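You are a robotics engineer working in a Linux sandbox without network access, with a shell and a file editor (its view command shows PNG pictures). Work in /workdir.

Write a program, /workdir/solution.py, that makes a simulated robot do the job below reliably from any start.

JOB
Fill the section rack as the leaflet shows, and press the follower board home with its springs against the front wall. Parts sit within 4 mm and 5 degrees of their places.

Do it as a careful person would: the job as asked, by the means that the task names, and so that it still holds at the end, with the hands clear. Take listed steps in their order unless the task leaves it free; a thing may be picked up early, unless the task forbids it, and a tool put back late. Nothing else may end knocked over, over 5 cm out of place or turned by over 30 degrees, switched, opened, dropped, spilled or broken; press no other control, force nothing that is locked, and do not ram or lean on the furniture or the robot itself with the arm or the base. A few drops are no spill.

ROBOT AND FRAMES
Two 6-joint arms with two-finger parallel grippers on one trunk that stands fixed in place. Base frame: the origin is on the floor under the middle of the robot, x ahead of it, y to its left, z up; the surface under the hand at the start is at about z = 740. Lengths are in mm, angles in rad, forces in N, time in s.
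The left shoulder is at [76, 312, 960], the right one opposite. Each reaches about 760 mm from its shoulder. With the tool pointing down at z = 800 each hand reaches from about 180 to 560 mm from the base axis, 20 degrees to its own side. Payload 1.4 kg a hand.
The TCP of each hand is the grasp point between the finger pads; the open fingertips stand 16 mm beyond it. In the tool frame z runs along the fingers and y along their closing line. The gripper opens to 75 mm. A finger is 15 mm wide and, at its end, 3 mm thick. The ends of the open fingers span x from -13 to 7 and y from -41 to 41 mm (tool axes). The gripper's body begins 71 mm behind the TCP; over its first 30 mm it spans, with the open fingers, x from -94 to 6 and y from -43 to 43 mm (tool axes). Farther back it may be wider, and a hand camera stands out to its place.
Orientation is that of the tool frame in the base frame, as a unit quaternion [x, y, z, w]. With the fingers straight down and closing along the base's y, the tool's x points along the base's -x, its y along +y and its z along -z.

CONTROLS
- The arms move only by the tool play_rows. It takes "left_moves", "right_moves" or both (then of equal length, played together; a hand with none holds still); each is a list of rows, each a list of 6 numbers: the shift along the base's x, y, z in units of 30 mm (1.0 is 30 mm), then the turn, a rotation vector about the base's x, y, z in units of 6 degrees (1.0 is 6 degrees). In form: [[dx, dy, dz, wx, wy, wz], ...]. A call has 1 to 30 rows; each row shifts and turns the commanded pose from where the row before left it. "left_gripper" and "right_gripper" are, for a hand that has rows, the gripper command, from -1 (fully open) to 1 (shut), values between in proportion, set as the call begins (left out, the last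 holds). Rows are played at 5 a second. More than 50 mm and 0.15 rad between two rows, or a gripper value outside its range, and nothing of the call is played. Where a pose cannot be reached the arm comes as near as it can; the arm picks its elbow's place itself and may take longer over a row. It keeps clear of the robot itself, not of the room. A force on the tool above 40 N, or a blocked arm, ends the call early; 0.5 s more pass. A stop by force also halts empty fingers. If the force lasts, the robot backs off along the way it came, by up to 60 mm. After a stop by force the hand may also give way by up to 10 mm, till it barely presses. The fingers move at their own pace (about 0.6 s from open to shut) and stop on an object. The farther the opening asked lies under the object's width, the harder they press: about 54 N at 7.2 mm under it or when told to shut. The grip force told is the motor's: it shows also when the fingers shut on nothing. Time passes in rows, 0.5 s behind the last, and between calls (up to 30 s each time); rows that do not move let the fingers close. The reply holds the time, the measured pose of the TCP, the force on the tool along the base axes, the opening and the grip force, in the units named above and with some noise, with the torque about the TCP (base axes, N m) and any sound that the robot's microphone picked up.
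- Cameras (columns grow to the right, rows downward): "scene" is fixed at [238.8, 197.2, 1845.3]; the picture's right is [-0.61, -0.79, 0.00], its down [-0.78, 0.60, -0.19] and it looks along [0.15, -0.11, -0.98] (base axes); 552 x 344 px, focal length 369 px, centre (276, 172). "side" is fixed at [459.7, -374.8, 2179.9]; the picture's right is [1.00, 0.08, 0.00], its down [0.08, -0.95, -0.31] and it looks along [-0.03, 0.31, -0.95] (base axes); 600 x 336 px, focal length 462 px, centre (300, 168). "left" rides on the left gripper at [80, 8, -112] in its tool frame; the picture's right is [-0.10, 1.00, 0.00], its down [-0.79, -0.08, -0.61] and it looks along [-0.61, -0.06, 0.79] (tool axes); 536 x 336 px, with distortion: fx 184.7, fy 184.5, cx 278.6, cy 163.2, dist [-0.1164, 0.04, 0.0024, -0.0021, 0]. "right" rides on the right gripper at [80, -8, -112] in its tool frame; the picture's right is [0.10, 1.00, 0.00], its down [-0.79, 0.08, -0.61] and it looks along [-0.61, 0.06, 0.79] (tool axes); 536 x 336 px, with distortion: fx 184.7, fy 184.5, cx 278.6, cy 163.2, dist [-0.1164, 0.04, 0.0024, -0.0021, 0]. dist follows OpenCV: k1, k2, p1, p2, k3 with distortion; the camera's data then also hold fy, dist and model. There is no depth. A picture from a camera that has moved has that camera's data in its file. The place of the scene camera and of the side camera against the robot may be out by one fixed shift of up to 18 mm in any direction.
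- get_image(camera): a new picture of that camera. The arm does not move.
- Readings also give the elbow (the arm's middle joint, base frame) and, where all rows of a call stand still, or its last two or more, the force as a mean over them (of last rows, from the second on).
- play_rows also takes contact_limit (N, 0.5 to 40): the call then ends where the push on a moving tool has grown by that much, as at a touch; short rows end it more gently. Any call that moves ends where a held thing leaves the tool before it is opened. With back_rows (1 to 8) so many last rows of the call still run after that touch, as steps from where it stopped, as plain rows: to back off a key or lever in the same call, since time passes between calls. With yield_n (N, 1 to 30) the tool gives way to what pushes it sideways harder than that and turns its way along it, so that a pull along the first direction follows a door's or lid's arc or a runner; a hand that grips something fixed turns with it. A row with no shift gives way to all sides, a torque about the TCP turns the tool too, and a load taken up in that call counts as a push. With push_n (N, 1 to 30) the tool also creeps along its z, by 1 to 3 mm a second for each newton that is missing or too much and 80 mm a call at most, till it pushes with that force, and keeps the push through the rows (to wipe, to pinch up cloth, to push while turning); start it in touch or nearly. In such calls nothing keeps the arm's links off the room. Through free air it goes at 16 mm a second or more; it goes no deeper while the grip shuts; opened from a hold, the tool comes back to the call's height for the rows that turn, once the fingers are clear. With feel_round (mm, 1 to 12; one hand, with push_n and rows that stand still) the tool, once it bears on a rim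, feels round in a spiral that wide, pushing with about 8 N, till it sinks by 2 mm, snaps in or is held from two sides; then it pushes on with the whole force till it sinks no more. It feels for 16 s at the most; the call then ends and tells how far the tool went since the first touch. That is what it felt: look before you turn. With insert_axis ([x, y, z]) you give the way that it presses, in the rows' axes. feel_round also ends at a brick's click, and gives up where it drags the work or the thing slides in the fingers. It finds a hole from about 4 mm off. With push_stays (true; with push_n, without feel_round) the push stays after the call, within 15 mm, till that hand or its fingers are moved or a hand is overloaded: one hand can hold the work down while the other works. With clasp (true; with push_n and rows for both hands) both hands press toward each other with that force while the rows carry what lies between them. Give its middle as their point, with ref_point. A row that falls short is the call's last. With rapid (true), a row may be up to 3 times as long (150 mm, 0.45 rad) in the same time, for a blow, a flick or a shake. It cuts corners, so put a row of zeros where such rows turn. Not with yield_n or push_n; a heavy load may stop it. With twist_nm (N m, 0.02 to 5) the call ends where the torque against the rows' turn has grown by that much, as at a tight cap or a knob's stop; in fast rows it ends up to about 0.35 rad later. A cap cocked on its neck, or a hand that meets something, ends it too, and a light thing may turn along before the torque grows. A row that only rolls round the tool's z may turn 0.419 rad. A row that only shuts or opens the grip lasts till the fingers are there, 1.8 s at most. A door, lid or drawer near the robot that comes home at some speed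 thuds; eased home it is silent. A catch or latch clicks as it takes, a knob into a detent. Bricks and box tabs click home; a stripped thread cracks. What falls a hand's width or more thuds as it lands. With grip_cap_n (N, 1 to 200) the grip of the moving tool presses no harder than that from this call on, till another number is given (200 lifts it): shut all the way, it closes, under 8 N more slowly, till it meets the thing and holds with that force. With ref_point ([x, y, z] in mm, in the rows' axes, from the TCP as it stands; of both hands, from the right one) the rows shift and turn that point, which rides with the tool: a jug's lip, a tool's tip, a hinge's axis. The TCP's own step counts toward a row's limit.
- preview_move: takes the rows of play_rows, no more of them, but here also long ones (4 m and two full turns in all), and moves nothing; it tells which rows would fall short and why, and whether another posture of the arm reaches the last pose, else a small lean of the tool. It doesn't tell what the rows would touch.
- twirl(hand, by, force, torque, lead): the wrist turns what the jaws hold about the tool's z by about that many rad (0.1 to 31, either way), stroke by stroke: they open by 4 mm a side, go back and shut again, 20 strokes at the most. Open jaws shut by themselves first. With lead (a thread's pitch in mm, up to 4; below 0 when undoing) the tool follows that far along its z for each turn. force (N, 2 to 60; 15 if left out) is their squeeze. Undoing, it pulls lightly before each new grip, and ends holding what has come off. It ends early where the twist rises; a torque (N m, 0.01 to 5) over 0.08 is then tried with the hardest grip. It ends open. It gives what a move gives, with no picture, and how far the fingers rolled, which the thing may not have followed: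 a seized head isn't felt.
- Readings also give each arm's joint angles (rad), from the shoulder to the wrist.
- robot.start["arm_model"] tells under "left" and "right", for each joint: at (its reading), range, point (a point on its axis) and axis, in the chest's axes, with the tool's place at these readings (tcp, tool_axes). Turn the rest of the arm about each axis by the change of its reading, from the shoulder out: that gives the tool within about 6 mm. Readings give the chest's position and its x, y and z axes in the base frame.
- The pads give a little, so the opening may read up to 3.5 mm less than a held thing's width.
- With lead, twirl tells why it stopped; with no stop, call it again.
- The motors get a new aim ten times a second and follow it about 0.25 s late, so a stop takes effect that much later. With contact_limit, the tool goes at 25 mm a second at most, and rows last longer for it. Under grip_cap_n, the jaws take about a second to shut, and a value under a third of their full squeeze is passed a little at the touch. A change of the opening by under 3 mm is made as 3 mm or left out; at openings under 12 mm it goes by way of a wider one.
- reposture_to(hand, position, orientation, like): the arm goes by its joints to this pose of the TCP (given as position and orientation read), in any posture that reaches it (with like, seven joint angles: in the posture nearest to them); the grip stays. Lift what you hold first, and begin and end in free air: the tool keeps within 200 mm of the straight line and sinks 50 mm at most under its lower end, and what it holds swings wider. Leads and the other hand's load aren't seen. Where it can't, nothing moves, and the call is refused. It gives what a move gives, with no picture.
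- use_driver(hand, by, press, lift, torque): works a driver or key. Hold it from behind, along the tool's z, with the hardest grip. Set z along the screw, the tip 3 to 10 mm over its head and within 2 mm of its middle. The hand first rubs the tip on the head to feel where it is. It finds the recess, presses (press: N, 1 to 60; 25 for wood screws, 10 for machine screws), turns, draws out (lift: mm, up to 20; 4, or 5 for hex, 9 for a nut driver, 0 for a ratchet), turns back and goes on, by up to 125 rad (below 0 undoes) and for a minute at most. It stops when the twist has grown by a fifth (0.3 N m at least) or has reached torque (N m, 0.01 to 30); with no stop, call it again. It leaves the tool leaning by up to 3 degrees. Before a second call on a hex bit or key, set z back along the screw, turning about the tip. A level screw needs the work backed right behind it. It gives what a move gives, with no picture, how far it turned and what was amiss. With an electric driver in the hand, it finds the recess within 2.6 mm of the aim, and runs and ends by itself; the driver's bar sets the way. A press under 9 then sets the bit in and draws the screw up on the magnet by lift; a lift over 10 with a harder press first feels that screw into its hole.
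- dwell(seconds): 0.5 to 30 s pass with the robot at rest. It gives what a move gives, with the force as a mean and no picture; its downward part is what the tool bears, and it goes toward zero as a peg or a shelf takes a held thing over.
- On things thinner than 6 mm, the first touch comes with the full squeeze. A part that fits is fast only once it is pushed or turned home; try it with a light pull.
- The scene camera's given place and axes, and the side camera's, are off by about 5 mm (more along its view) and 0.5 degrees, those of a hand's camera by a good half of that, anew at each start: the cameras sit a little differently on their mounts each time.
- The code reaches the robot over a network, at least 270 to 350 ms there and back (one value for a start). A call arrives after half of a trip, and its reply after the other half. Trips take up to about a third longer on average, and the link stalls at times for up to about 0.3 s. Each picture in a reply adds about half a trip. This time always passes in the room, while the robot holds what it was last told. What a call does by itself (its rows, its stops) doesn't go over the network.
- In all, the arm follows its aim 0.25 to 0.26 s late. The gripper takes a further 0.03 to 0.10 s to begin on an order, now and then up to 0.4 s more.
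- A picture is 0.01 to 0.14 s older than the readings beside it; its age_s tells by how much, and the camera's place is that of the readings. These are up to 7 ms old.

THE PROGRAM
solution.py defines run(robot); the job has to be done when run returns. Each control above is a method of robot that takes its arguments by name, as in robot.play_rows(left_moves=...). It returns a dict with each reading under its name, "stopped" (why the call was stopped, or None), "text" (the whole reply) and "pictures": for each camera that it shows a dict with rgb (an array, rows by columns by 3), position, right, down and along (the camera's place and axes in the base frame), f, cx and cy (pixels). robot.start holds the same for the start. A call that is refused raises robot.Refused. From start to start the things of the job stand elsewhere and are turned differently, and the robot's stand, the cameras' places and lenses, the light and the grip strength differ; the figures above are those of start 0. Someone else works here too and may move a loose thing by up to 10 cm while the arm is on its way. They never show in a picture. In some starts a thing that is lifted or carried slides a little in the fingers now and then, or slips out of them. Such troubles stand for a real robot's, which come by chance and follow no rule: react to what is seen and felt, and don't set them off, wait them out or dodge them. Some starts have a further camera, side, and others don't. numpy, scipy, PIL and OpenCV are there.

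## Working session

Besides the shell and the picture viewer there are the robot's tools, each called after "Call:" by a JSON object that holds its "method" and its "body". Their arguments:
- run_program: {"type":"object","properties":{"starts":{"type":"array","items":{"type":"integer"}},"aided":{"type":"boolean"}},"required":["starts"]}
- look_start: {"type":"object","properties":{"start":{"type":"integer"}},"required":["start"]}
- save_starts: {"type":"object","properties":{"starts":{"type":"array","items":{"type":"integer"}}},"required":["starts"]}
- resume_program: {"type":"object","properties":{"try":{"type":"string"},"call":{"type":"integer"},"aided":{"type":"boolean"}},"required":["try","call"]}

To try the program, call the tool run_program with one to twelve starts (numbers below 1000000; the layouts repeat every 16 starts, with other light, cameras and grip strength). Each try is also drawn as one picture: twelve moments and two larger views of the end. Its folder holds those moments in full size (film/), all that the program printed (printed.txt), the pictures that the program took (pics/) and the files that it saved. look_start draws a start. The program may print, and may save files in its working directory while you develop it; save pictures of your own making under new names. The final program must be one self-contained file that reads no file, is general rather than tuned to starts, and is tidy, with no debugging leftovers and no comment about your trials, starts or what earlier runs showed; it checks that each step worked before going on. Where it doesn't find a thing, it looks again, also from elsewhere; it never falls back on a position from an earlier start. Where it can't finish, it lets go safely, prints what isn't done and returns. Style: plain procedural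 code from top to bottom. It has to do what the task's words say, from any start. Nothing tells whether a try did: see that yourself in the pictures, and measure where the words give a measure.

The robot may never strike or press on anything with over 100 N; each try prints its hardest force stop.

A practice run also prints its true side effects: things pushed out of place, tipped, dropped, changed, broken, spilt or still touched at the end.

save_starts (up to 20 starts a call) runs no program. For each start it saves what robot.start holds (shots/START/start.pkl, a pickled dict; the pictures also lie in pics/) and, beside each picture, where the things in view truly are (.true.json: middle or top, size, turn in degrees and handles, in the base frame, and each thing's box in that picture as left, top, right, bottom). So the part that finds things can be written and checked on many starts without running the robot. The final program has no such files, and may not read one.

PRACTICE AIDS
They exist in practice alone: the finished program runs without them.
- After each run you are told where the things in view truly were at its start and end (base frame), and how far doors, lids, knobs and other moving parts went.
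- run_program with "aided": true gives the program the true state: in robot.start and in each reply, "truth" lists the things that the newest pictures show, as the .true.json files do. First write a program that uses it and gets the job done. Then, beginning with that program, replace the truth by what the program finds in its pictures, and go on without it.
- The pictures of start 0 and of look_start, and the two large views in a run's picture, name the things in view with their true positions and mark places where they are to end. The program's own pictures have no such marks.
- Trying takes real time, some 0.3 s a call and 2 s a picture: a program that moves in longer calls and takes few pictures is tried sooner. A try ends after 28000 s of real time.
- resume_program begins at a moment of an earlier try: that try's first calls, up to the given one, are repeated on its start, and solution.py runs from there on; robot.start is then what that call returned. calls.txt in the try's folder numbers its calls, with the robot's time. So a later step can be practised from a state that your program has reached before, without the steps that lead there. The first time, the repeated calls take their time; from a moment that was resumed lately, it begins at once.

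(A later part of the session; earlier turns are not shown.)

```bash
cd /workdir && ls && cat build.sh final.sh && wc -l src/* && diff -r src src_v13 | head -300
```

```text
__pycache__
aik.py
ba1.py
ba2.py
ba3.py
ba4.py
ba5.pkl
ba5.py
build.sh
chk.py
core.py
e60.py
e61.py
e62.py
e63.py
e64.py
e65.py
e66.py
e70.py
e71.py
e72.py
e73.py
e74.py
e80.py
e81.py
e82.py
e83.py
e84.py
ed.py
ex
ex.py
final.sh
fit5.pkl
kin.py
lib0.py
mont.py
odd
odd2
pics
plan_draw.py
retr.py
runs
shots
solution.py
solution_base052.py
solution_v13.py
src
src_old
src_v10
src_v11
src_v12
src_v13
src_v2
src_v3
src_v4
src_v5
src_v6
src_v7
src_v8
src_v9
start0
summ.py
t1.py
t10.py
t11.py
t12.py
t13.py
t14.py
t15.py
t16.py
t17.py
t18.py
t19.py
t2.py
t20.py
t21.py
t22.py
t3.py
t30.py
t31.py
t32.py
t33.py
t34.py
t35.py
t36.py
t37.py
t38.py
t39.py
t4.py
t40.py
t41.py
t42.py
t43.py
t44.py
t45.py
t46.py
t5.py
t50.py
t51.py
t52.py
t53.py
t54.py
t55.py
t56.py
t57.py
t58.py
t59.py
t6.py
t60.py
t61.py
t62.py
t63.py
t64.pkl
t64.py
t65.py
t66.py
t67.py
t68.py
t69.py
t7.py
t70.py
t71.py
t72.py
t73.py
t74.py
t75.py
t76.py
t77.py
t78.py
t79.py
t8.py
t80.py
t81.py
t82.py
t83.py
t84.py
t85.py
t86.py
t87.py
t9.py
t90.py
t91.py
t92.py
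t93.py
v
vis0.py
#!/bin/bash
# dev build: sources + helpers + the given run file
cat /workdir/src/[0-8]*.py /workdir/src/dbg.py "$@" > /workdir/solution.py
python3 -m py_compile /workdir/solution.py
#!/bin/bash
cat /workdir/src/[0-8]*.py > /workdir/solution.py
python3 -m py_compile /workdir/solution.py
   187 src/10_geometry.py
   157 src/20_shapes.py
   323 src/30_vision.py
   305 src/35_search.py
   147 src/40_motion.py
   100 src/50_paths.py
   359 src/60_plan.py
   198 src/65_handle.py
   202 src/70_insert.py
   220 src/80_job.py
   153 src/dbg.py
  2351 total
diff -r src/40_motion.py src_v13/40_motion.py
60,61c60
<         need(not reply['stopped'], f"the {hand} arm has been stopped ({reply['stopped']})")
<         need('out of reach' not in reply['text'], f'the {hand} arm has fallen short')
---
>         need(not reply['stopped'] and 'out of reach' not in reply['text'], f"the {hand} arm stopped short: {reply['stopped']}")
127,128c126,127
< def settle(W, hand, goal, within, marks=TIP_MARKS, hops=True):
<     """Bring marks on the tool to where they are at the goal. Where it sticks, it may hop."""
---
> def settle(W, hand, goal, within, marks=TIP_MARKS):
>     """Bring marks on the tool to where they are at the goal. Where it sticks, it hops."""
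133c132
<         if hops and error > 3.5 and attempt % 4 == 3:
---
>         if error > 3.5 and attempt % 4 == 3:
diff -r src/65_handle.py src_v13/65_handle.py
123c123
<     follow(W, hand, [nodded(hand, W['joints'][hand], mm) for mm in (3, 6, 9, 12, 14)])
---
>     follow(W, hand, [nodded(W, hand, W['joints'][hand], mm) for mm in (3, 6, 9, 12, 14)])
195c195
< def nodded(hand, q, mm):
---
> def nodded(W, hand, q, mm):
diff -r src/70_insert.py src_v13/70_insert.py
5,8d4
< # How far across its row each attempt aims beside a part's place.
< STRAYS = (0, 0, 0, -0.7, 0.7, -1.2, 1.2)
< 
< 
29c25
<     hand, is_out = thing['hand'], apply(M, foot_points(thing['kind']))[:, 2].min() + above > RACK_HEIGHT
---
>     hand = thing['hand']
32c28
<         goal = true_tool(hand, W['cal'][hand], nodded(hand, q, -above))
---
>         goal = true_tool(hand, W['cal'][hand], nodded(W, hand, q, -above))
35c31
<         settle(W, hand, goal, within, marks_of(thing), hops=is_out)
---
>         settle(W, hand, goal, within, marks_of(thing))
44c40
<     follow(W, hand, [nodded(hand, W['joints'][hand], way * k / 4) for k in range(1, 5)])
---
>     follow(W, hand, [nodded(W, hand, W['joints'][hand], way * k / 4) for k in range(1, 5)])
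52,63c48,51
< def sinks_freely(W, thing, place):
<     """Whether a board that seems to be in goes on down. A corner that is still caught stays plainly behind."""
<     lead(W, thing, posed(thing['kind'], place, 0, 0, RACK_HEIGHT - 24))
<     return seen_heights(W, thing).max() < RACK_HEIGHT - 17
< 
< 
< def enter_separator(W, thing, place, attempt):
<     """One corner goes in first and is pushed to its slot's end, from further off with each attempt; then the other follows.
< 
<     Returns whether both are in."""
<     s, rim, y, more = low_end(W, thing['hand'], place), RACK_HEIGHT, STRAYS[attempt], min(attempt, 3)
<     line_up(W, thing, posed('separator', place, -(1.4 + 0.8 * more) * s, y, rim - 0.5, 0, 4 * s), 4.5, 0.8)
---
> def enter_separator(W, thing, place, stray):
>     """One corner goes into its slot first, then the other. Returns whether both are in."""
>     s, rim = low_end(W, thing['hand'], place), RACK_HEIGHT
>     line_up(W, thing, posed('separator', place, -0.9 * s, stray, rim - 0.5, 0, 4 * s), 4.5, 0.8)
67c55
<     line_up(W, thing, posed('separator', place, (0.6 + 1.3 * more) * s, y, rim - 10.4, 0, 2.5 * s), 4.5, 0.8)
---
>     line_up(W, thing, posed('separator', place, 0.1 * s, stray, rim - 10.4, 0, 2.5 * s), 4.5, 0.8)
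70c58
<         return sinks_freely(W, thing, place)
---
>         return True
74c62
<     return seen_heights(W, thing).max() < rim - 2.5 and sinks_freely(W, thing, place)
---
>     return seen_heights(W, thing).max() < rim - 2.5
89c77
< def enter_section(W, thing, place, attempt):
---
> def enter_section(W, thing, place, stray):
91c79
<     top, front, stray = SEPARATOR_TOP, place[1, 3] < SLOTS[2], STRAYS[attempt]
---
>     top, front = SEPARATOR_TOP, place[1, 3] < SLOTS[2]
102,103c90,91
< def enter_follower(W, thing, place, attempt):
<     return enter_rim(W, thing, place, STRAYS[attempt] - 3) and sinks_freely(W, thing, place)
---
> def enter_follower(W, thing, place, stray):
>     return enter_rim(W, thing, place, stray - 3)
138,139c126,127
<     for attempt in range(len(STRAYS)):
<         if ENTER[kind](W, thing, place, attempt):
---
>     for stray in (0, 0, -0.7, 0.7, -1.2, 1.2):
>         if ENTER[kind](W, thing, place, stray):
diff -r src/80_job.py src_v13/80_job.py
108,109d107
<     else:
<         park(W, free_hands(W)[0])
```

```bash
cd /workdir && cat src/10_geometry.py src/20_shapes.py src/40_motion.py src/50_paths.py
```

```text
"""Fill the section rack: three separators, eight sections from the back row on, then the follower board.

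The hand cameras find the things by their edges and calibrate the soft arms on them. Every grasp and every
insertion is checked in pictures; after any trouble the hands draw back and the table is surveyed anew.
"""
from itertools import islice, product

import cv2
import numpy as np
from scipy.fft import fft2, ifft2
from scipy.ndimage import gaussian_filter
from scipy.spatial import cKDTree
from scipy.spatial.transform import Rotation

HANDS = ('left', 'right')
TABLE = 740.0
DOWN = np.diag([-1.0, 1.0, -1.0, 1.0])


class Trouble(Exception):
    """A step has not worked out."""


def need(condition, otherwise):
    if not condition:
        raise Trouble(otherwise)


# ---------------------------------------------------------------- poses

def pose(R=np.eye(3), p=(0, 0, 0)):
    M = np.eye(4)
    M[:3, :3], M[:3, 3] = R, p
    return M


def shift(x=0.0, y=0.0, z=0.0):
    return pose(p=(x, y, z))


def twist(v):
    """Pose from a shift (mm) and a rotation vector (rad)."""
    return pose(cv2.Rodrigues(np.array(v[3:], float))[0], v[:3])


def turn(x=0.0, y=0.0, z=0.0):
    """Pose from a rotation vector in degrees."""
    return twist(np.r_[0, 0, 0, np.radians([x, y, z])])


def about(axis, angles):
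    """Poses turned about one axis (0, 1 or 2) by angles in rad."""
    M = np.zeros(np.shape(angles) + (4, 4)) + np.eye(4)
    a, b = (axis + 1) % 3, (axis + 2) % 3
    M[..., a, a] = M[..., b, b] = np.cos(angles)
    M[..., b, a], M[..., a, b] = np.sin(angles), -np.sin(angles)
    return M


def untwist(M):
    return np.r_[M[:3, 3], Rotation.from_matrix(M[:3, :3]).as_rotvec()]


def inverse(M):
    return pose(M[:3, :3].T, -M[:3, :3].T @ M[:3, 3])


def carry(M):
    """The matrix that takes a twist in the frame M to the same motion as a twist in M's parent frame."""
    A = np.kron(np.eye(2), M[:3, :3])
    A[:3, 3:] = np.cross(M[:3, 3], M[:3, :3].T).T
    return A


def apply(M, points):
    return np.asarray(points, float) @ np.swapaxes(M[..., :3, :3], -1, -2) + M[..., None, :3, 3]


def spread_of(x, y, z, about_x, about_y, about_z):
    return np.r_[x, y, z, np.radians([about_x, about_y, about_z])]


def yaw_of(M):
    return np.degrees(np.arctan2(M[1, 0], M[0, 0]))


def upright(M, z):
    return shift(M[0, 3], M[1, 3], z) @ turn(z=yaw_of(M))


def grid(x0, x1, y0, y1, z0, z1, step=20.0):
    axes = [np.linspace(a, b, int(np.ceil((b - a) / step)) + 1) for a, b in ((x0, x1), (y0, y1), (z0, z1))]
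    return np.stack(np.meshgrid(*axes), -1).reshape(-1, 3)


def between(A, B, step=10.0):
    """Poses on the straight way from A to B, without A."""
    v = untwist(inverse(A) @ B)
    n = int(max(np.linalg.norm(v[:3]), 200 * np.linalg.norm(v[3:])) / step) + 1
    return np.array([A @ twist(v * k / n) for k in range(1, n + 1)])


# ---------------------------------------------------------------- arms

SIDE = {'left': 1, 'right': -1}
Q_LOW = np.array([-2.583, -1.536, 0.035, -1.536, 0.035, -2.059])
Q_HIGH = np.array([3.019, 2.059, 3.054, 1.536, 3.107, 2.059])
UPPER_ARM, FOREARM, FOREARM_BEND = 264.0, np.hypot(245, 60), np.arctan2(60, 245)
WRIST_LINK, WRIST_RADIUS, WRIST_TO_TCP = 74.0, 70.0, np.array([44.0, 0.0, 166.35])


def other(hand):
    return HANDS[hand == 'left']


def shoulder(hand):
    return np.array([60.0, 300.0 * SIDE[hand], 960.0])


def forward(hand, q):
    """Tool poses for joint angles (..., 6)."""
    s, q = SIDE[hand], np.asarray(q, float)
    heading, fore = -s * q[..., 0], q[..., 1] + q[..., 2] - FOREARM_BEND
    lean = np.pi - q[..., 1] - q[..., 2] - q[..., 3]
    r = 20 + UPPER_ARM * np.sin(q[..., 1]) + FOREARM * np.sin(fore) + WRIST_LINK * np.sin(lean)
    z = UPPER_ARM * np.cos(q[..., 1]) + FOREARM * np.cos(fore) - WRIST_LINK * np.cos(lean)
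    M = about(2, heading) @ about(1, -lean) @ about(0, s * (q[..., 4] - np.pi / 2)) @ about(2, s * q[..., 5]) @ DOWN
    M[..., :3, 3] = (np.stack([r * np.cos(heading), r * np.sin(heading), z], -1)
                     + shoulder(hand) + M[..., :3, :3] @ WRIST_TO_TCP)
    return M


def backward(hand, M):
    """Joint angles for tool poses (..., 4, 4); the elbow is past its end where they are too far."""
    s, R = SIDE[hand], M[..., :3, :3]
    w = M[..., :3, 3] - R @ WRIST_TO_TCP - shoulder(hand)
    heading = np.arctan2(w[..., 1], w[..., 0])
    c, n, d = np.cos(heading), np.sin(heading), R[..., 2]
    lean = np.arctan2(d[..., 0] * c + d[..., 1] * n, -d[..., 2])
    r = np.hypot(w[..., 0], w[..., 1]) - 20 - WRIST_LINK * np.sin(lean)
    z = w[..., 2] + WRIST_LINK * np.cos(lean)
    bend = np.arccos(np.clip((r * r + z * z - UPPER_ARM ** 2 - FOREARM ** 2) / (2 * UPPER_ARM * FOREARM), -1, 1))
    q2 = np.arctan2(r, z) - np.arctan2(FOREARM * np.sin(bend), UPPER_ARM + FOREARM * np.cos(bend))
    q3 = np.where(bend > 0.2, bend + FOREARM_BEND, -1.0)
    q4 = np.pi - lean - q2 - bend - FOREARM_BEND
    q5 = np.pi / 2 + s * np.arcsin(np.clip(d[..., 1] * c - d[..., 0] * n, -1, 1))
    x0 = np.stack([-np.cos(lean) * c, -np.cos(lean) * n, -np.sin(lean)], -1)
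    q6 = -s * np.arctan2((np.cross(x0, R[..., 0]) * d).sum(-1), (x0 * R[..., 0]).sum(-1))
    return np.stack([-s * heading, q2, q3, q4, q5, q6], -1)


def slack(q):
    """How far (rad) the joints are from their nearest end."""
    return np.minimum(q - Q_LOW, Q_HIGH - q).min(-1)


def loads(q):
    """The arm's own weight on shoulder, elbow and wrist, each about 1 when stretched out."""
    upper, fore, hand = np.sin(q[..., 1]), np.sin(q[..., 1] + q[..., 2] - 0.15), np.sin(q[..., 1:4].sum(-1))
    return np.stack([0.55 * upper + 0.4 * fore + 0.1 * hand, 0.8 * fore + 0.25 * hand, hand], -1)


# An arm's calibration: where the hand truly is, against what the motors read.
OFFSET, SAG, BASE, MOUNT, TRIM = slice(0, 6), slice(6, 9), slice(9, 15), slice(15, 21), slice(21, 27)
TRIM_SPREAD = spread_of(0.6, 0.6, 0.6, 0.2, 0.2, 0.2)
ARM_SPREAD = np.r_[np.radians([0.6, 0.8, 0.8, 3.5, 2.5, 3.0]), np.radians([0.5] * 3), spread_of(12, 8, 4, 0.4, 0.6, 0.1),
                   spread_of(2, 2, 3, 0.3, 0.3, 0.3), TRIM_SPREAD]


def joint_error(cal, q):
    error = np.zeros_like(q) + cal[OFFSET]
    error[..., 1:4] += cal[SAG] * (loads(q) - [0.6, 0.7, 0.0])
    return error


def base_of(hand, cal):
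    return shift(*shoulder(hand)) @ twist(cal[BASE]) @ shift(*-shoulder(hand))


def true_tool(hand, cal, q):
    return base_of(hand, cal) @ forward(hand, q + joint_error(cal, q)) @ twist(cal[TRIM])


def joints_for(hand, cal, M):
    """Motor angles that put the tool truly at M."""
    q = backward(hand, inverse(base_of(hand, cal)) @ M @ inverse(twist(cal[TRIM])))
    return q - joint_error(cal, q - cal[OFFSET])


# ---------------------------------------------------------------- shapes
# Each thing has its origin in the middle of its foot, x along its length and z up.
# The rack's x runs along the separators and its front wall is at -y. The follower's springs are at its -y.

RACK_HEIGHT, RACK_FLOOR, RACK_INNER = 116.0, 6.0, (109.0, 114.0)
SLOTS = (62.4, 11.0, -40.4)
HALF = {'rack': (121, 125), 'separator': (113, 1), 'follower': (108, 5), 'stand': (74, 22),
        'section': (54, 24), 'leaning section': (54, 24), 'tipped section': (54, 24), 'lying section': (54, 54)}
HEIGHT = {'rack': RACK_HEIGHT, 'separator': 88.0, 'follower': 108.0,
          'section': 108.0, 'leaning section': 108.0, 'tipped section': 108.0, 'lying section': 48.0}
FOOT = {kind: TABLE + 8 * (kind in ('separator', 'follower')) for kind in HEIGHT}
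NOTCH = 19.4
PLAIN, TOP, GROOVE = 0, 1, 2

# A finger from its tip back: z, thickness and the x of its slanted edge, in the tool frame.
FINGER = np.array([(16, 2.5, -3), (0, 6.5, -9), (-20, 12.5, -25), (-40, 20.5, -43), (-52, 24, -60), (-62, 24, -94)])


def box(x0, x1, y0, y1, z0, z1):
    return [(x0, y0, z0), (x1, y1, z1)]


def outline(x, y, z, style):
    """A level rectangle, run so that its inside lies to the left."""
    c = [(-x, -y, z), (x, -y, z), (x, y, z), (-x, y, z)]
    return [(c[k], c[(k + 1) % 4], style) for k in range(4)]


def shape_of(kind):
    """Edges (from, to, style) and solid boxes of a thing."""
    (x, y), h = HALF[kind], HEIGHT[kind]
    edges = outline(x, y, 0, PLAIN) + [((s * x, t * y, 0), (s * x, t * y, h), PLAIN) for s in (-1, 1) for t in (-1, 1)]
    boxes = [box(-x, x, -y, y, 0, h)]
    if kind == 'rack':
        a, b = RACK_INNER
        edges += outline(x, y, h, TOP) + [(q, p, style) for p, q, style in outline(a, b, h, TOP)]
        boxes = [box(-x, -a, -y, y, 0, h), box(a, x, -y, y, 0, h), box(-a, a, -y, -b, 0, h), box(-a, a, b, y, 0, h),
                 box(-14, 14, -b, b, 0, RACK_FLOOR), box(-a, -93, -b, b, 0, RACK_FLOOR), box(93, a, -b, b, 0, RACK_FLOOR)]
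        for s in (-1, 1):
            edges += [((s * 14, -s * b, RACK_FLOOR), (s * 14, s * b, RACK_FLOOR), TOP),
                      ((s * 93, s * b, RACK_FLOOR), (s * 93, -s * b, RACK_FLOOR), TOP),
                      ((16, s * b, 0), (91, s * b, 0), PLAIN), ((-16, s * b, 0), (-91, s * b, 0), PLAIN)]
            edges += [((s * a, slot, 22), (s * a, slot, h - 8), GROOVE) for slot in SLOTS]
    elif kind == 'leaning section':
        edges = [e for e in edges if e[0][0] == e[1][0]] + [((s * x, -y, h), (s * x, y, h), PLAIN) for s in (-1, 1)]
        boxes = [box(-x, x, -0.3, 0.3, 0, h)]
        for s, z in product((-1, 1), (0, h)):
            edges += [((-36, s * NOTCH, z), (36, s * NOTCH, z), PLAIN)]
        for s in (-1, 1):
            edges += [((s * 51, t, 3), (s * 51, t, h - 3), PLAIN) for t in (-0.3, 0.3)]
            edges += [((-51, t, 54 + s * 51), (51, t, 54 + s * 51), PLAIN) for t in (-0.3, 0.3)]
            boxes += [box(s * 52.5 - 1.5, s * 52.5 + 1.5, -y, y, 0, h),
                      box(-x, x, -NOTCH, NOTCH, 52.5 + s * 52.5, 55.5 + s * 52.5)]
    elif kind == 'section':
        edges = [e for e in edges if e[0][0] == e[1][0]]
        boxes = [box(-x, x, -NOTCH, NOTCH, 0, h), box(-x, -46, -y, y, 0, h), box(46, x, -y, y, 0, h)]
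        for s in (-1, 1):
            edges += [((s * x, -s * y, h), (s * x, s * y, h), TOP),
                      ((s * 36, s * NOTCH, h), (-s * 36, s * NOTCH, h), TOP),
                      ((s * 53, s * y, h), (s * 47, s * y, h), TOP), ((-s * 47, s * y, h), (-s * 53, s * y, h), TOP),
                      ((s * 36, s * NOTCH, 0), (-s * 36, s * NOTCH, 0), PLAIN)]
    elif kind == 'tipped section':
        edges = outline(x, y, 0, PLAIN) + outline(x, y, h, TOP)
        edges += [((s * x, t * NOTCH, 18), (s * x, t * NOTCH, h - 18), PLAIN) for s in (-1, 1) for t in (-1, 1)]
        boxes = [box(-x, x, -NOTCH, NOTCH, 0, h), box(-x, x, -y, y, 0, 8), box(-x, x, -y, y, h - 8, h)]
    elif kind == 'lying section':
        edges = [e for e in edges if e[0][0] == e[1][0]]
        boxes = [box(-x, x, -y, y, 0, 24), box(-x, -51, -y, y, 0, h), box(51, x, -y, y, 0, h),
                 box(-x, x, -y, -51, 0, 24 + NOTCH), box(-x, x, 51, y, 0, 24 + NOTCH)]
        edges += outline(51, 51, 24.3, PLAIN)
        for s in (-1, 1):
            edges += [((s * x, -s * y, h), (s * x, s * y, h), TOP),
                      ((s * 36, s * y, 24 + NOTCH), (-s * 36, s * y, 24 + NOTCH), TOP),
                      ((s * 36, s * y, 24 - NOTCH), (-s * 36, s * y, 24 - NOTCH), PLAIN)]
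    else:
        edges += outline(x, y, h, TOP)
    return edges, boxes


def sampled(kind, step=5.0):
    """Points along the edges of a thing with their directions and styles, and its boxes."""
    edges, boxes = shape_of(kind)
    points, along, styles, numbers = [], [], [], []
    for number, (p, q, style) in enumerate(edges):
        d = np.subtract(q, p)
        n = max(2, int(np.linalg.norm(d) / step))
        points += [p + d * (k + 0.5) / n for k in range(n)]
        along += [d / np.linalg.norm(d)] * n
        styles += [style] * n
        numbers += [number] * n
    return {'points': np.array(points), 'along': np.array(along), 'style': np.array(styles),
            'edge': np.array(numbers), 'boxes': np.array(boxes, float)}


SHAPES = {kind: sampled(kind) for kind in HEIGHT}


def finger_points(side, opening):
    return np.array([(x, side * (opening / 2 + y), z) for z, thick, back in FINGER
                     for x in (back, 7) for y in (0, thick)], float)


def hand_boxes(opening):
    w = opening / 2
    return np.array([box(-94, 8, -46, 46, -220, -62), box(60, 102, -28, 28, -133, -89), box(-10, 7, -w - 7, w + 7, -5, 16),
                     box(-30, 7, -w - 14, w + 14, -25, -5), box(-62, 7, -w - 24, w + 24, -62, -25)], float)


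BODY = np.r_[grid(-94, 8, -46, 46, -101, -62), grid(55, 107, -33, 33, -138, -84), grid(-80, -8, -36, 36, -200, -125, 40)]
CORNERS = [(x, s * y, z) for s in (-1, 1)
           for x, y, z in ((102, 28, -133), (102, 28, -89), (-94, 46, -62), (-25, 42, -20), (0, 32, 16), (-80, 0, -200))]


def hand_points(opening):
    z = np.linspace(16, -62, 27)
    thick, back = (np.interp(-z, -FINGER[:, 0], FINGER[:, k]) for k in (1, 2))
    return np.concatenate([BODY] + [np.c_[7 + (back - 7) * u, side * (opening / 2 + thick * v), z]
                                    for side in (-1, 1) for u, v in ((0, 0), (0, 1), (0.5, 0.5), (1, 0))])


def body_room(hand, q):
    """How far the hand and its camera keep from the robot's shoulders and from the wider deck below them."""
    X = apply(forward(hand, q), CORNERS)
    return np.minimum(np.maximum(X[..., 0] - 170, X[..., 2] - 910), X[..., 0] - 110).min(-1)


def thing_points(kind):
    (x, y), h = HALF[kind], HEIGHT[kind]
    return grid(-x, x, -y, y, 0, h, 15.0)


def middle_of(kind, M):
    return apply(M, [(0, 0, HEIGHT[kind] / 2)])[0]


def foot_points(kind):
    x, y = HALF[kind]
    return grid(-x, x, -y, y, 0, 0, 15.0)


def clearance(points, solids):
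    """Least distance of points (..., n, 3) from the table and from solids (kind, pose); below 0 inside."""
    least = points[..., 2].min(-1) - TABLE
    for kind, M in solids:
        local = apply(inverse(M), points)
        for low, high in SHAPES[kind]['boxes']:
            out = np.abs(local - (low + high) / 2) - (high - low) / 2
            least = np.minimum(least, (np.linalg.norm(np.maximum(out, 0), axis=-1) + np.minimum(out.max(-1), 0)).min(-1))
    return least


def gap(points, kind, M):
    """Least level distance of points (..., n, 3) from the ground that a thing covers."""
    out = np.abs(apply(inverse(M), points)[..., :2]) - HALF[kind]
    return np.linalg.norm(np.maximum(out, 0), axis=-1).min(-1)


# ---------------------------------------------------------------- moving
# A joint moves only once its command leads it by a friction band. Each move adds that lead, and
# learns from where the joint came to rest.

BAND = np.radians([0.45, 0.75, 0.55, 0.8, 0.7, 0.8])
BAND_PER_LOAD = np.radians([0.8, 0.6, 0.0])
SCATTER = np.radians([0.07, 0.14, 0.17, 0.17, 0.1, 0.1])
JOINT_SETS = [[j for j in range(6) if bits >> j & 1] for bits in range(1, 64)]
TIP_MARKS = np.array([(40, 0, 10), (-40, 0, 10), (0, 0, -30)], float)


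def read(W, reply):
    """Take in a reply. The coarse joint readings are sharpened by the fine reading of the tool's place."""
    W['reading'] = reply
    for hand in HANDS:
        q = np.delete(reply[hand + '_joint angles'], 2)
        places = forward(hand, q + np.eye(7, 6, -1) * 1e-4)[:, :3, 3]
        J = (places[1:] - places[0]).T / 1e-4
        W['joints'][hand] = q + J.T @ np.linalg.solve(J @ J.T + 1e4 * np.eye(3), reply[hand + '_position'] - places[0])
        W['opening'][hand] = reply[hand + '_gripper_width']


def new_world(robot):
    W = {'robot': robot, 'joints': {}, 'opening': {}, 'things': [], 'random': np.random.default_rng(0),
         'cal': {hand: np.zeros(len(ARM_SPREAD)) for hand in HANDS}, 'cov': np.diag(np.tile(ARM_SPREAD, 2) ** 2),
         'lead': {hand: np.zeros((2, 6)) for hand in HANDS}}
    for cal in W['cal'].values():
        cal[SAG], cal[BASE] = np.radians([0.4, -0.1, 0.6]), spread_of(0, 0, 0, 0, -0.5, 0)
    read(W, robot.start)
    W['trimmed_at'] = dict(W['joints'])
    W['command'] = {hand: forward(hand, W['joints'][hand]) for hand in HANDS}
    W['mount'] = {hand: inverse(W['command'][hand]) @ camera_of(robot.start['pictures'][hand]) for hand in HANDS}
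    return W


def lead_for(W, hand, q, way):
    """What to add to the command of joints that go up (1), down (-1) or are to rest (0)."""
    band = BAND.copy()
    band[1:4] += BAND_PER_LOAD * np.abs(loads(q))
    down, up = W['lead'][hand]
    return way * band + np.where(way > 0, up, np.where(way < 0, down, (up + down) / 2))


def play(W, hand, commands):
    """Send joint commands as rows."""
    rows, last = [], W['command'][hand]
    for M in forward(hand, np.clip(commands, Q_LOW + 0.004, Q_HIGH - 0.004)):
        for step in between(last, M, 29.0 if np.linalg.norm(M[:3, 3] - last[:3, 3]) < 49 else 25.0):
            # the robot takes rows to 0.1 mm and 0.0001 rad
            moved = np.round(step[:3, 3] - last[:3, 3], 1)
            turned = np.round(untwist(step @ inverse(last))[3:], 4)
            rows.append(np.r_[moved / 30, np.degrees(turned) / 6].tolist())
            last = pose(twist(np.r_[0, 0, 0, turned])[:3, :3] @ last[:3, :3], last[:3, 3] + moved)
    for first in range(0, len(rows), 30):
        reply = W['robot'].play_rows(**{hand + '_moves': rows[first:first + 30]})
        read(W, reply)
        W['command'][hand] = forward(hand, W['joints'][hand])
        need(not reply['stopped'], f"the {hand} arm has been stopped ({reply['stopped']})")
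        need('out of reach' not in reply['text'], f'the {hand} arm has fallen short')
    W['command'][hand] = last


def anchor(W, hand):
    """Rows count from the last commanded pose, which a stop leaves unsure. This sets it anew."""
    M = forward(hand, W['joints'][hand])
    read(W, W['robot'].reposture_to(hand=hand, position=M[:3, 3].tolist(), like=list(W['reading'][hand + '_joint angles']),
                                    orientation=Rotation.from_matrix(M[:3, :3]).as_quat().tolist()))
    W['command'][hand] = M


def follow(W, hand, path, learn=False):
    """Lead the joints along a path of motor angles, one row each."""
    held, way, commands = W['joints'][hand], np.zeros(6), []
    for q in path:
        moving = np.abs(q - held) > 0.0006
        way, held = np.where(moving, np.sign(q - held), way), np.where(moving, q, held)
        commands.append(q + lead_for(W, hand, q, way))
    goal = path[-1]
    play(W, hand, np.array(commands + [commands[-1]] * 3 + [goal + lead_for(W, hand, goal, np.zeros(6))]))
    if learn:
        missed = np.clip(goal - W['joints'][hand], -0.01, 0.01) * [way < 0, way > 0]
        W['lead'][hand] = np.clip(W['lead'][hand] + 0.6 * missed, -0.02, 0.02)


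def go_through(W, hand, tools, step=15.0, learn=False):
    """Take the tool in straight lines through poses."""
    tools = [tool_of(W, hand)] + tools
    path = joints_for(hand, W['cal'][hand], np.concatenate([between(A, B, step) for A, B in zip(tools, tools[1:])]))
    need(slack(path).min() > -0.02, f'a pose is out of the {hand} arm\'s reach')
    follow(W, hand, path, learn)


def shove(W, hand, goal):
    """Take the tool to a goal against a load, giving the soft joints more lead as they trail, and relax there."""
    lag = np.zeros(6)
    for q in joints_for(hand, W['cal'][hand], between(tool_of(W, hand), goal, 8)):
        follow(W, hand, [q + lag])
        lag = np.clip(0.8 * lag + 0.8 * (q - W['joints'][hand]), -0.3, 0.3)
    follow(W, hand, [W['joints'][hand]])


def misses(M, goal, marks):
    """The ways (mm) that marks on the tool have to go from M to the goal; height counts half."""
    return (apply(goal, marks) - apply(M, marks)) * [1, 1, 0.5]


def error_to(W, hand, goal, marks=TIP_MARKS):
    return np.linalg.norm(misses(tool_of(W, hand), goal, marks), axis=1).max()


def nudge(W, hand, goal, marks):
    """Motor angles that bring the marks near the goal by moving few joints."""
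    q, here = W['joints'][hand], tool_of(W, hand)
    miss = misses(here, goal, marks).ravel()
    J = misses(here, true_tool(hand, W['cal'][hand], q + np.eye(6) * 1e-4), marks).reshape(6, -1).T / 1e-4
    nudges = [(np.inf, q)]
    for joints in JOINT_SETS:
        dq = np.zeros(6)
        dq[joints] = np.linalg.solve(J[:, joints].T @ J[:, joints] + 400 * np.eye(len(joints)), J[:, joints].T @ miss)
        if slack(q + dq) > 0:
            nudges.append((((miss - J @ dq) ** 2).sum() + 0.3 * ((J * SCATTER)[:, joints] ** 2).sum(), q + dq))
    return min(nudges, key=lambda result: result[0])[1]


def settle(W, hand, goal, within, marks=TIP_MARKS, hops=True):
    """Bring marks on the tool to where they are at the goal. Where it sticks, it may hop."""
    for attempt in range(12):
        error = error_to(W, hand, goal, marks)
        if error < within:
            return
        if hops and error > 3.5 and attempt % 4 == 3:
            go_through(W, hand, [shift(z=9) @ tool_of(W, hand), shift(z=9) @ goal, shift(z=3) @ goal], 5)
        elif error > 6:
            go_through(W, hand, [goal], learn=True)
        else:
            follow(W, hand, [nudge(W, hand, goal, marks)], learn=True)
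    need(error_to(W, hand, goal, marks) < 5, f'the {hand} hand does not come to its goal')


def set_grip(W, hand, opening):
    read(W, W['robot'].play_rows(**{hand + '_moves': [[0] * 6] * 5, hand + '_gripper': max(-1.0, 1 - opening / 37.5)}))


def snap(W, hand):
    return make_view(W, hand, W['robot'].get_image(camera=hand)['pictures'][hand])


# ---------------------------------------------------------------- ways through the air

CEILING = TABLE + RACK_HEIGHT
MARGIN = np.radians(2.5)


def carried_points(W, hand):
    thing = held_by(W, hand)
    load = [apply(thing['pose'], thing_points(thing['kind']))] if thing else []
    return np.concatenate([hand_points(W['opening'][hand])] + load)


def joint_steps(a, b, step=0.07):
    n = int(np.abs((b - a) * [1, 1, 0.8, 0.6, 0.6, 0.5]).max() / step) + 1
    return a + (b - a) * np.arange(1, n + 1)[:, None] / n


def raised(W, hand, q, points, height):
    """The same arm with its shoulder raised until all points are above a height."""
    q = q.copy()
    for _ in range(8):
        short = height - apply(true_tool(hand, W['cal'][hand], q), points)[..., 2].min(-1)
        q[..., 1] -= np.maximum(short, 0) / 500
    return q


def way_up(W, hand, start, height):
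    """Motor angles that lift the hand's or its load's lowest point straight up, leaning outward where the wrist needs it."""
    points, M = carried_points(W, hand), start
    low = apply(M, points)
    low = low[low[:, 2] < low[:, 2].min() + 8].mean(0)
    out = np.r_[low[:2] - shoulder(hand)[:2], 0]
    axis = np.cross(out / np.linalg.norm(out), [0, 0, 1])
    path, lean = [joints_for(hand, W['cal'][hand], start)], 0.0
    while apply(M, points)[:, 2].min() < height:
        for lean in np.arange(lean, 40):
            M = shift(*low + [0, 0, 12 * len(path)]) @ turn(*axis * lean) @ shift(*-low) @ start
            q = joints_for(hand, W['cal'][hand], M)
            if slack(q) > min(MARGIN, slack(path[0])):
                break
        else:
            break
        path.append(q)
    return path


def is_in_reach(W, hand, M):
    q = joints_for(hand, W['cal'][hand], M)
    return slack(q) > 0 and body_room(hand, q) > -5


def ceiling_for(W, hand, M):
    """How high things reach on a hand's way to M. A lost section may lie on the rack.

    The other hand's load counts where the way begins or ends at it."""
    things, load = loose(W), held_by(W, other(hand))
    if load and gap(np.array([tool_of(W, hand), M])[:, :3, 3], load['kind'], pose_of(W, load)) < 60:
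        things.append(load)
    tops = [apply(pose_of(W, t), thing_points(t['kind']))[:, 2].max() for t in things]
    return max([CEILING + 65 * (missing(W, 'section') > 0)] + tops)


def travel(W, hand, M, floor=TABLE):
    """Take the hand, with what it holds, over everything on the table and down to M, but not below a floor."""
    need(is_in_reach(W, hand, M), f'a pose is out of the {hand} arm\'s reach')
    points, ceiling = carried_points(W, hand), ceiling_for(W, hand, M)
    goal = raised(W, hand, joints_for(hand, W['cal'][hand], M), points, floor)
    path = way_up(W, hand, tool_of(W, hand), ceiling + 12)[1:]
    start = path[-1] if path else W['joints'][hand]
    over = raised(W, hand, np.r_[[start], joint_steps(start, goal)], points, ceiling + 32)
    path += list(joint_steps(start, over[0], 0.04)) + list(over) + [over[-1]] + list(joint_steps(over[-1], goal, 0.025))
    follow(W, hand, np.array(path))


def aim(W, hand, eye, target):
    """The tool's pose that has its camera at the eye and the target in the free part of the picture."""
    d = np.subtract(target, eye)
    M = turn(z=np.degrees(np.arctan2(d[1], d[0]))) @ turn(y=20 - np.degrees(np.arctan2(np.hypot(d[0], d[1]), -d[2]))) @ DOWN
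    return shift(*(eye - apply(M, [W['mount'][hand][:3, 3]])[0])) @ M


def park(W, hand):
    s = SIDE[hand]
    travel(W, hand, aim(W, hand, (220, 380 * s, 1100), (420, 400 * s, 800)), CEILING + 32)


def watch(W, hand, busy):
    """Take the idle hand to where its camera shows the rack from the side, clear of the other hand's poses."""
    middle = apply(rack_of(W)['pose'], [(0, 0, 130)])[0]
    room = cKDTree(apply(np.array(busy), carried_points(W, other(hand))).reshape(-1, 3))
    for aside in (220, 260, 300, 350, 400, 460) * (hand in free_hands(W)):
        goal = aim(W, hand, (max(middle[0] - 200, 190), middle[1] + aside * SIDE[hand], 1060), middle)
        if is_in_reach(W, hand, goal) and room.query(apply(goal, hand_points(75)))[0].min() > 90:
            if error_to(W, hand, goal) > 20:
                travel(W, hand, goal)
                set_grip(W, hand, 75)
            return
    park(W, hand)
```

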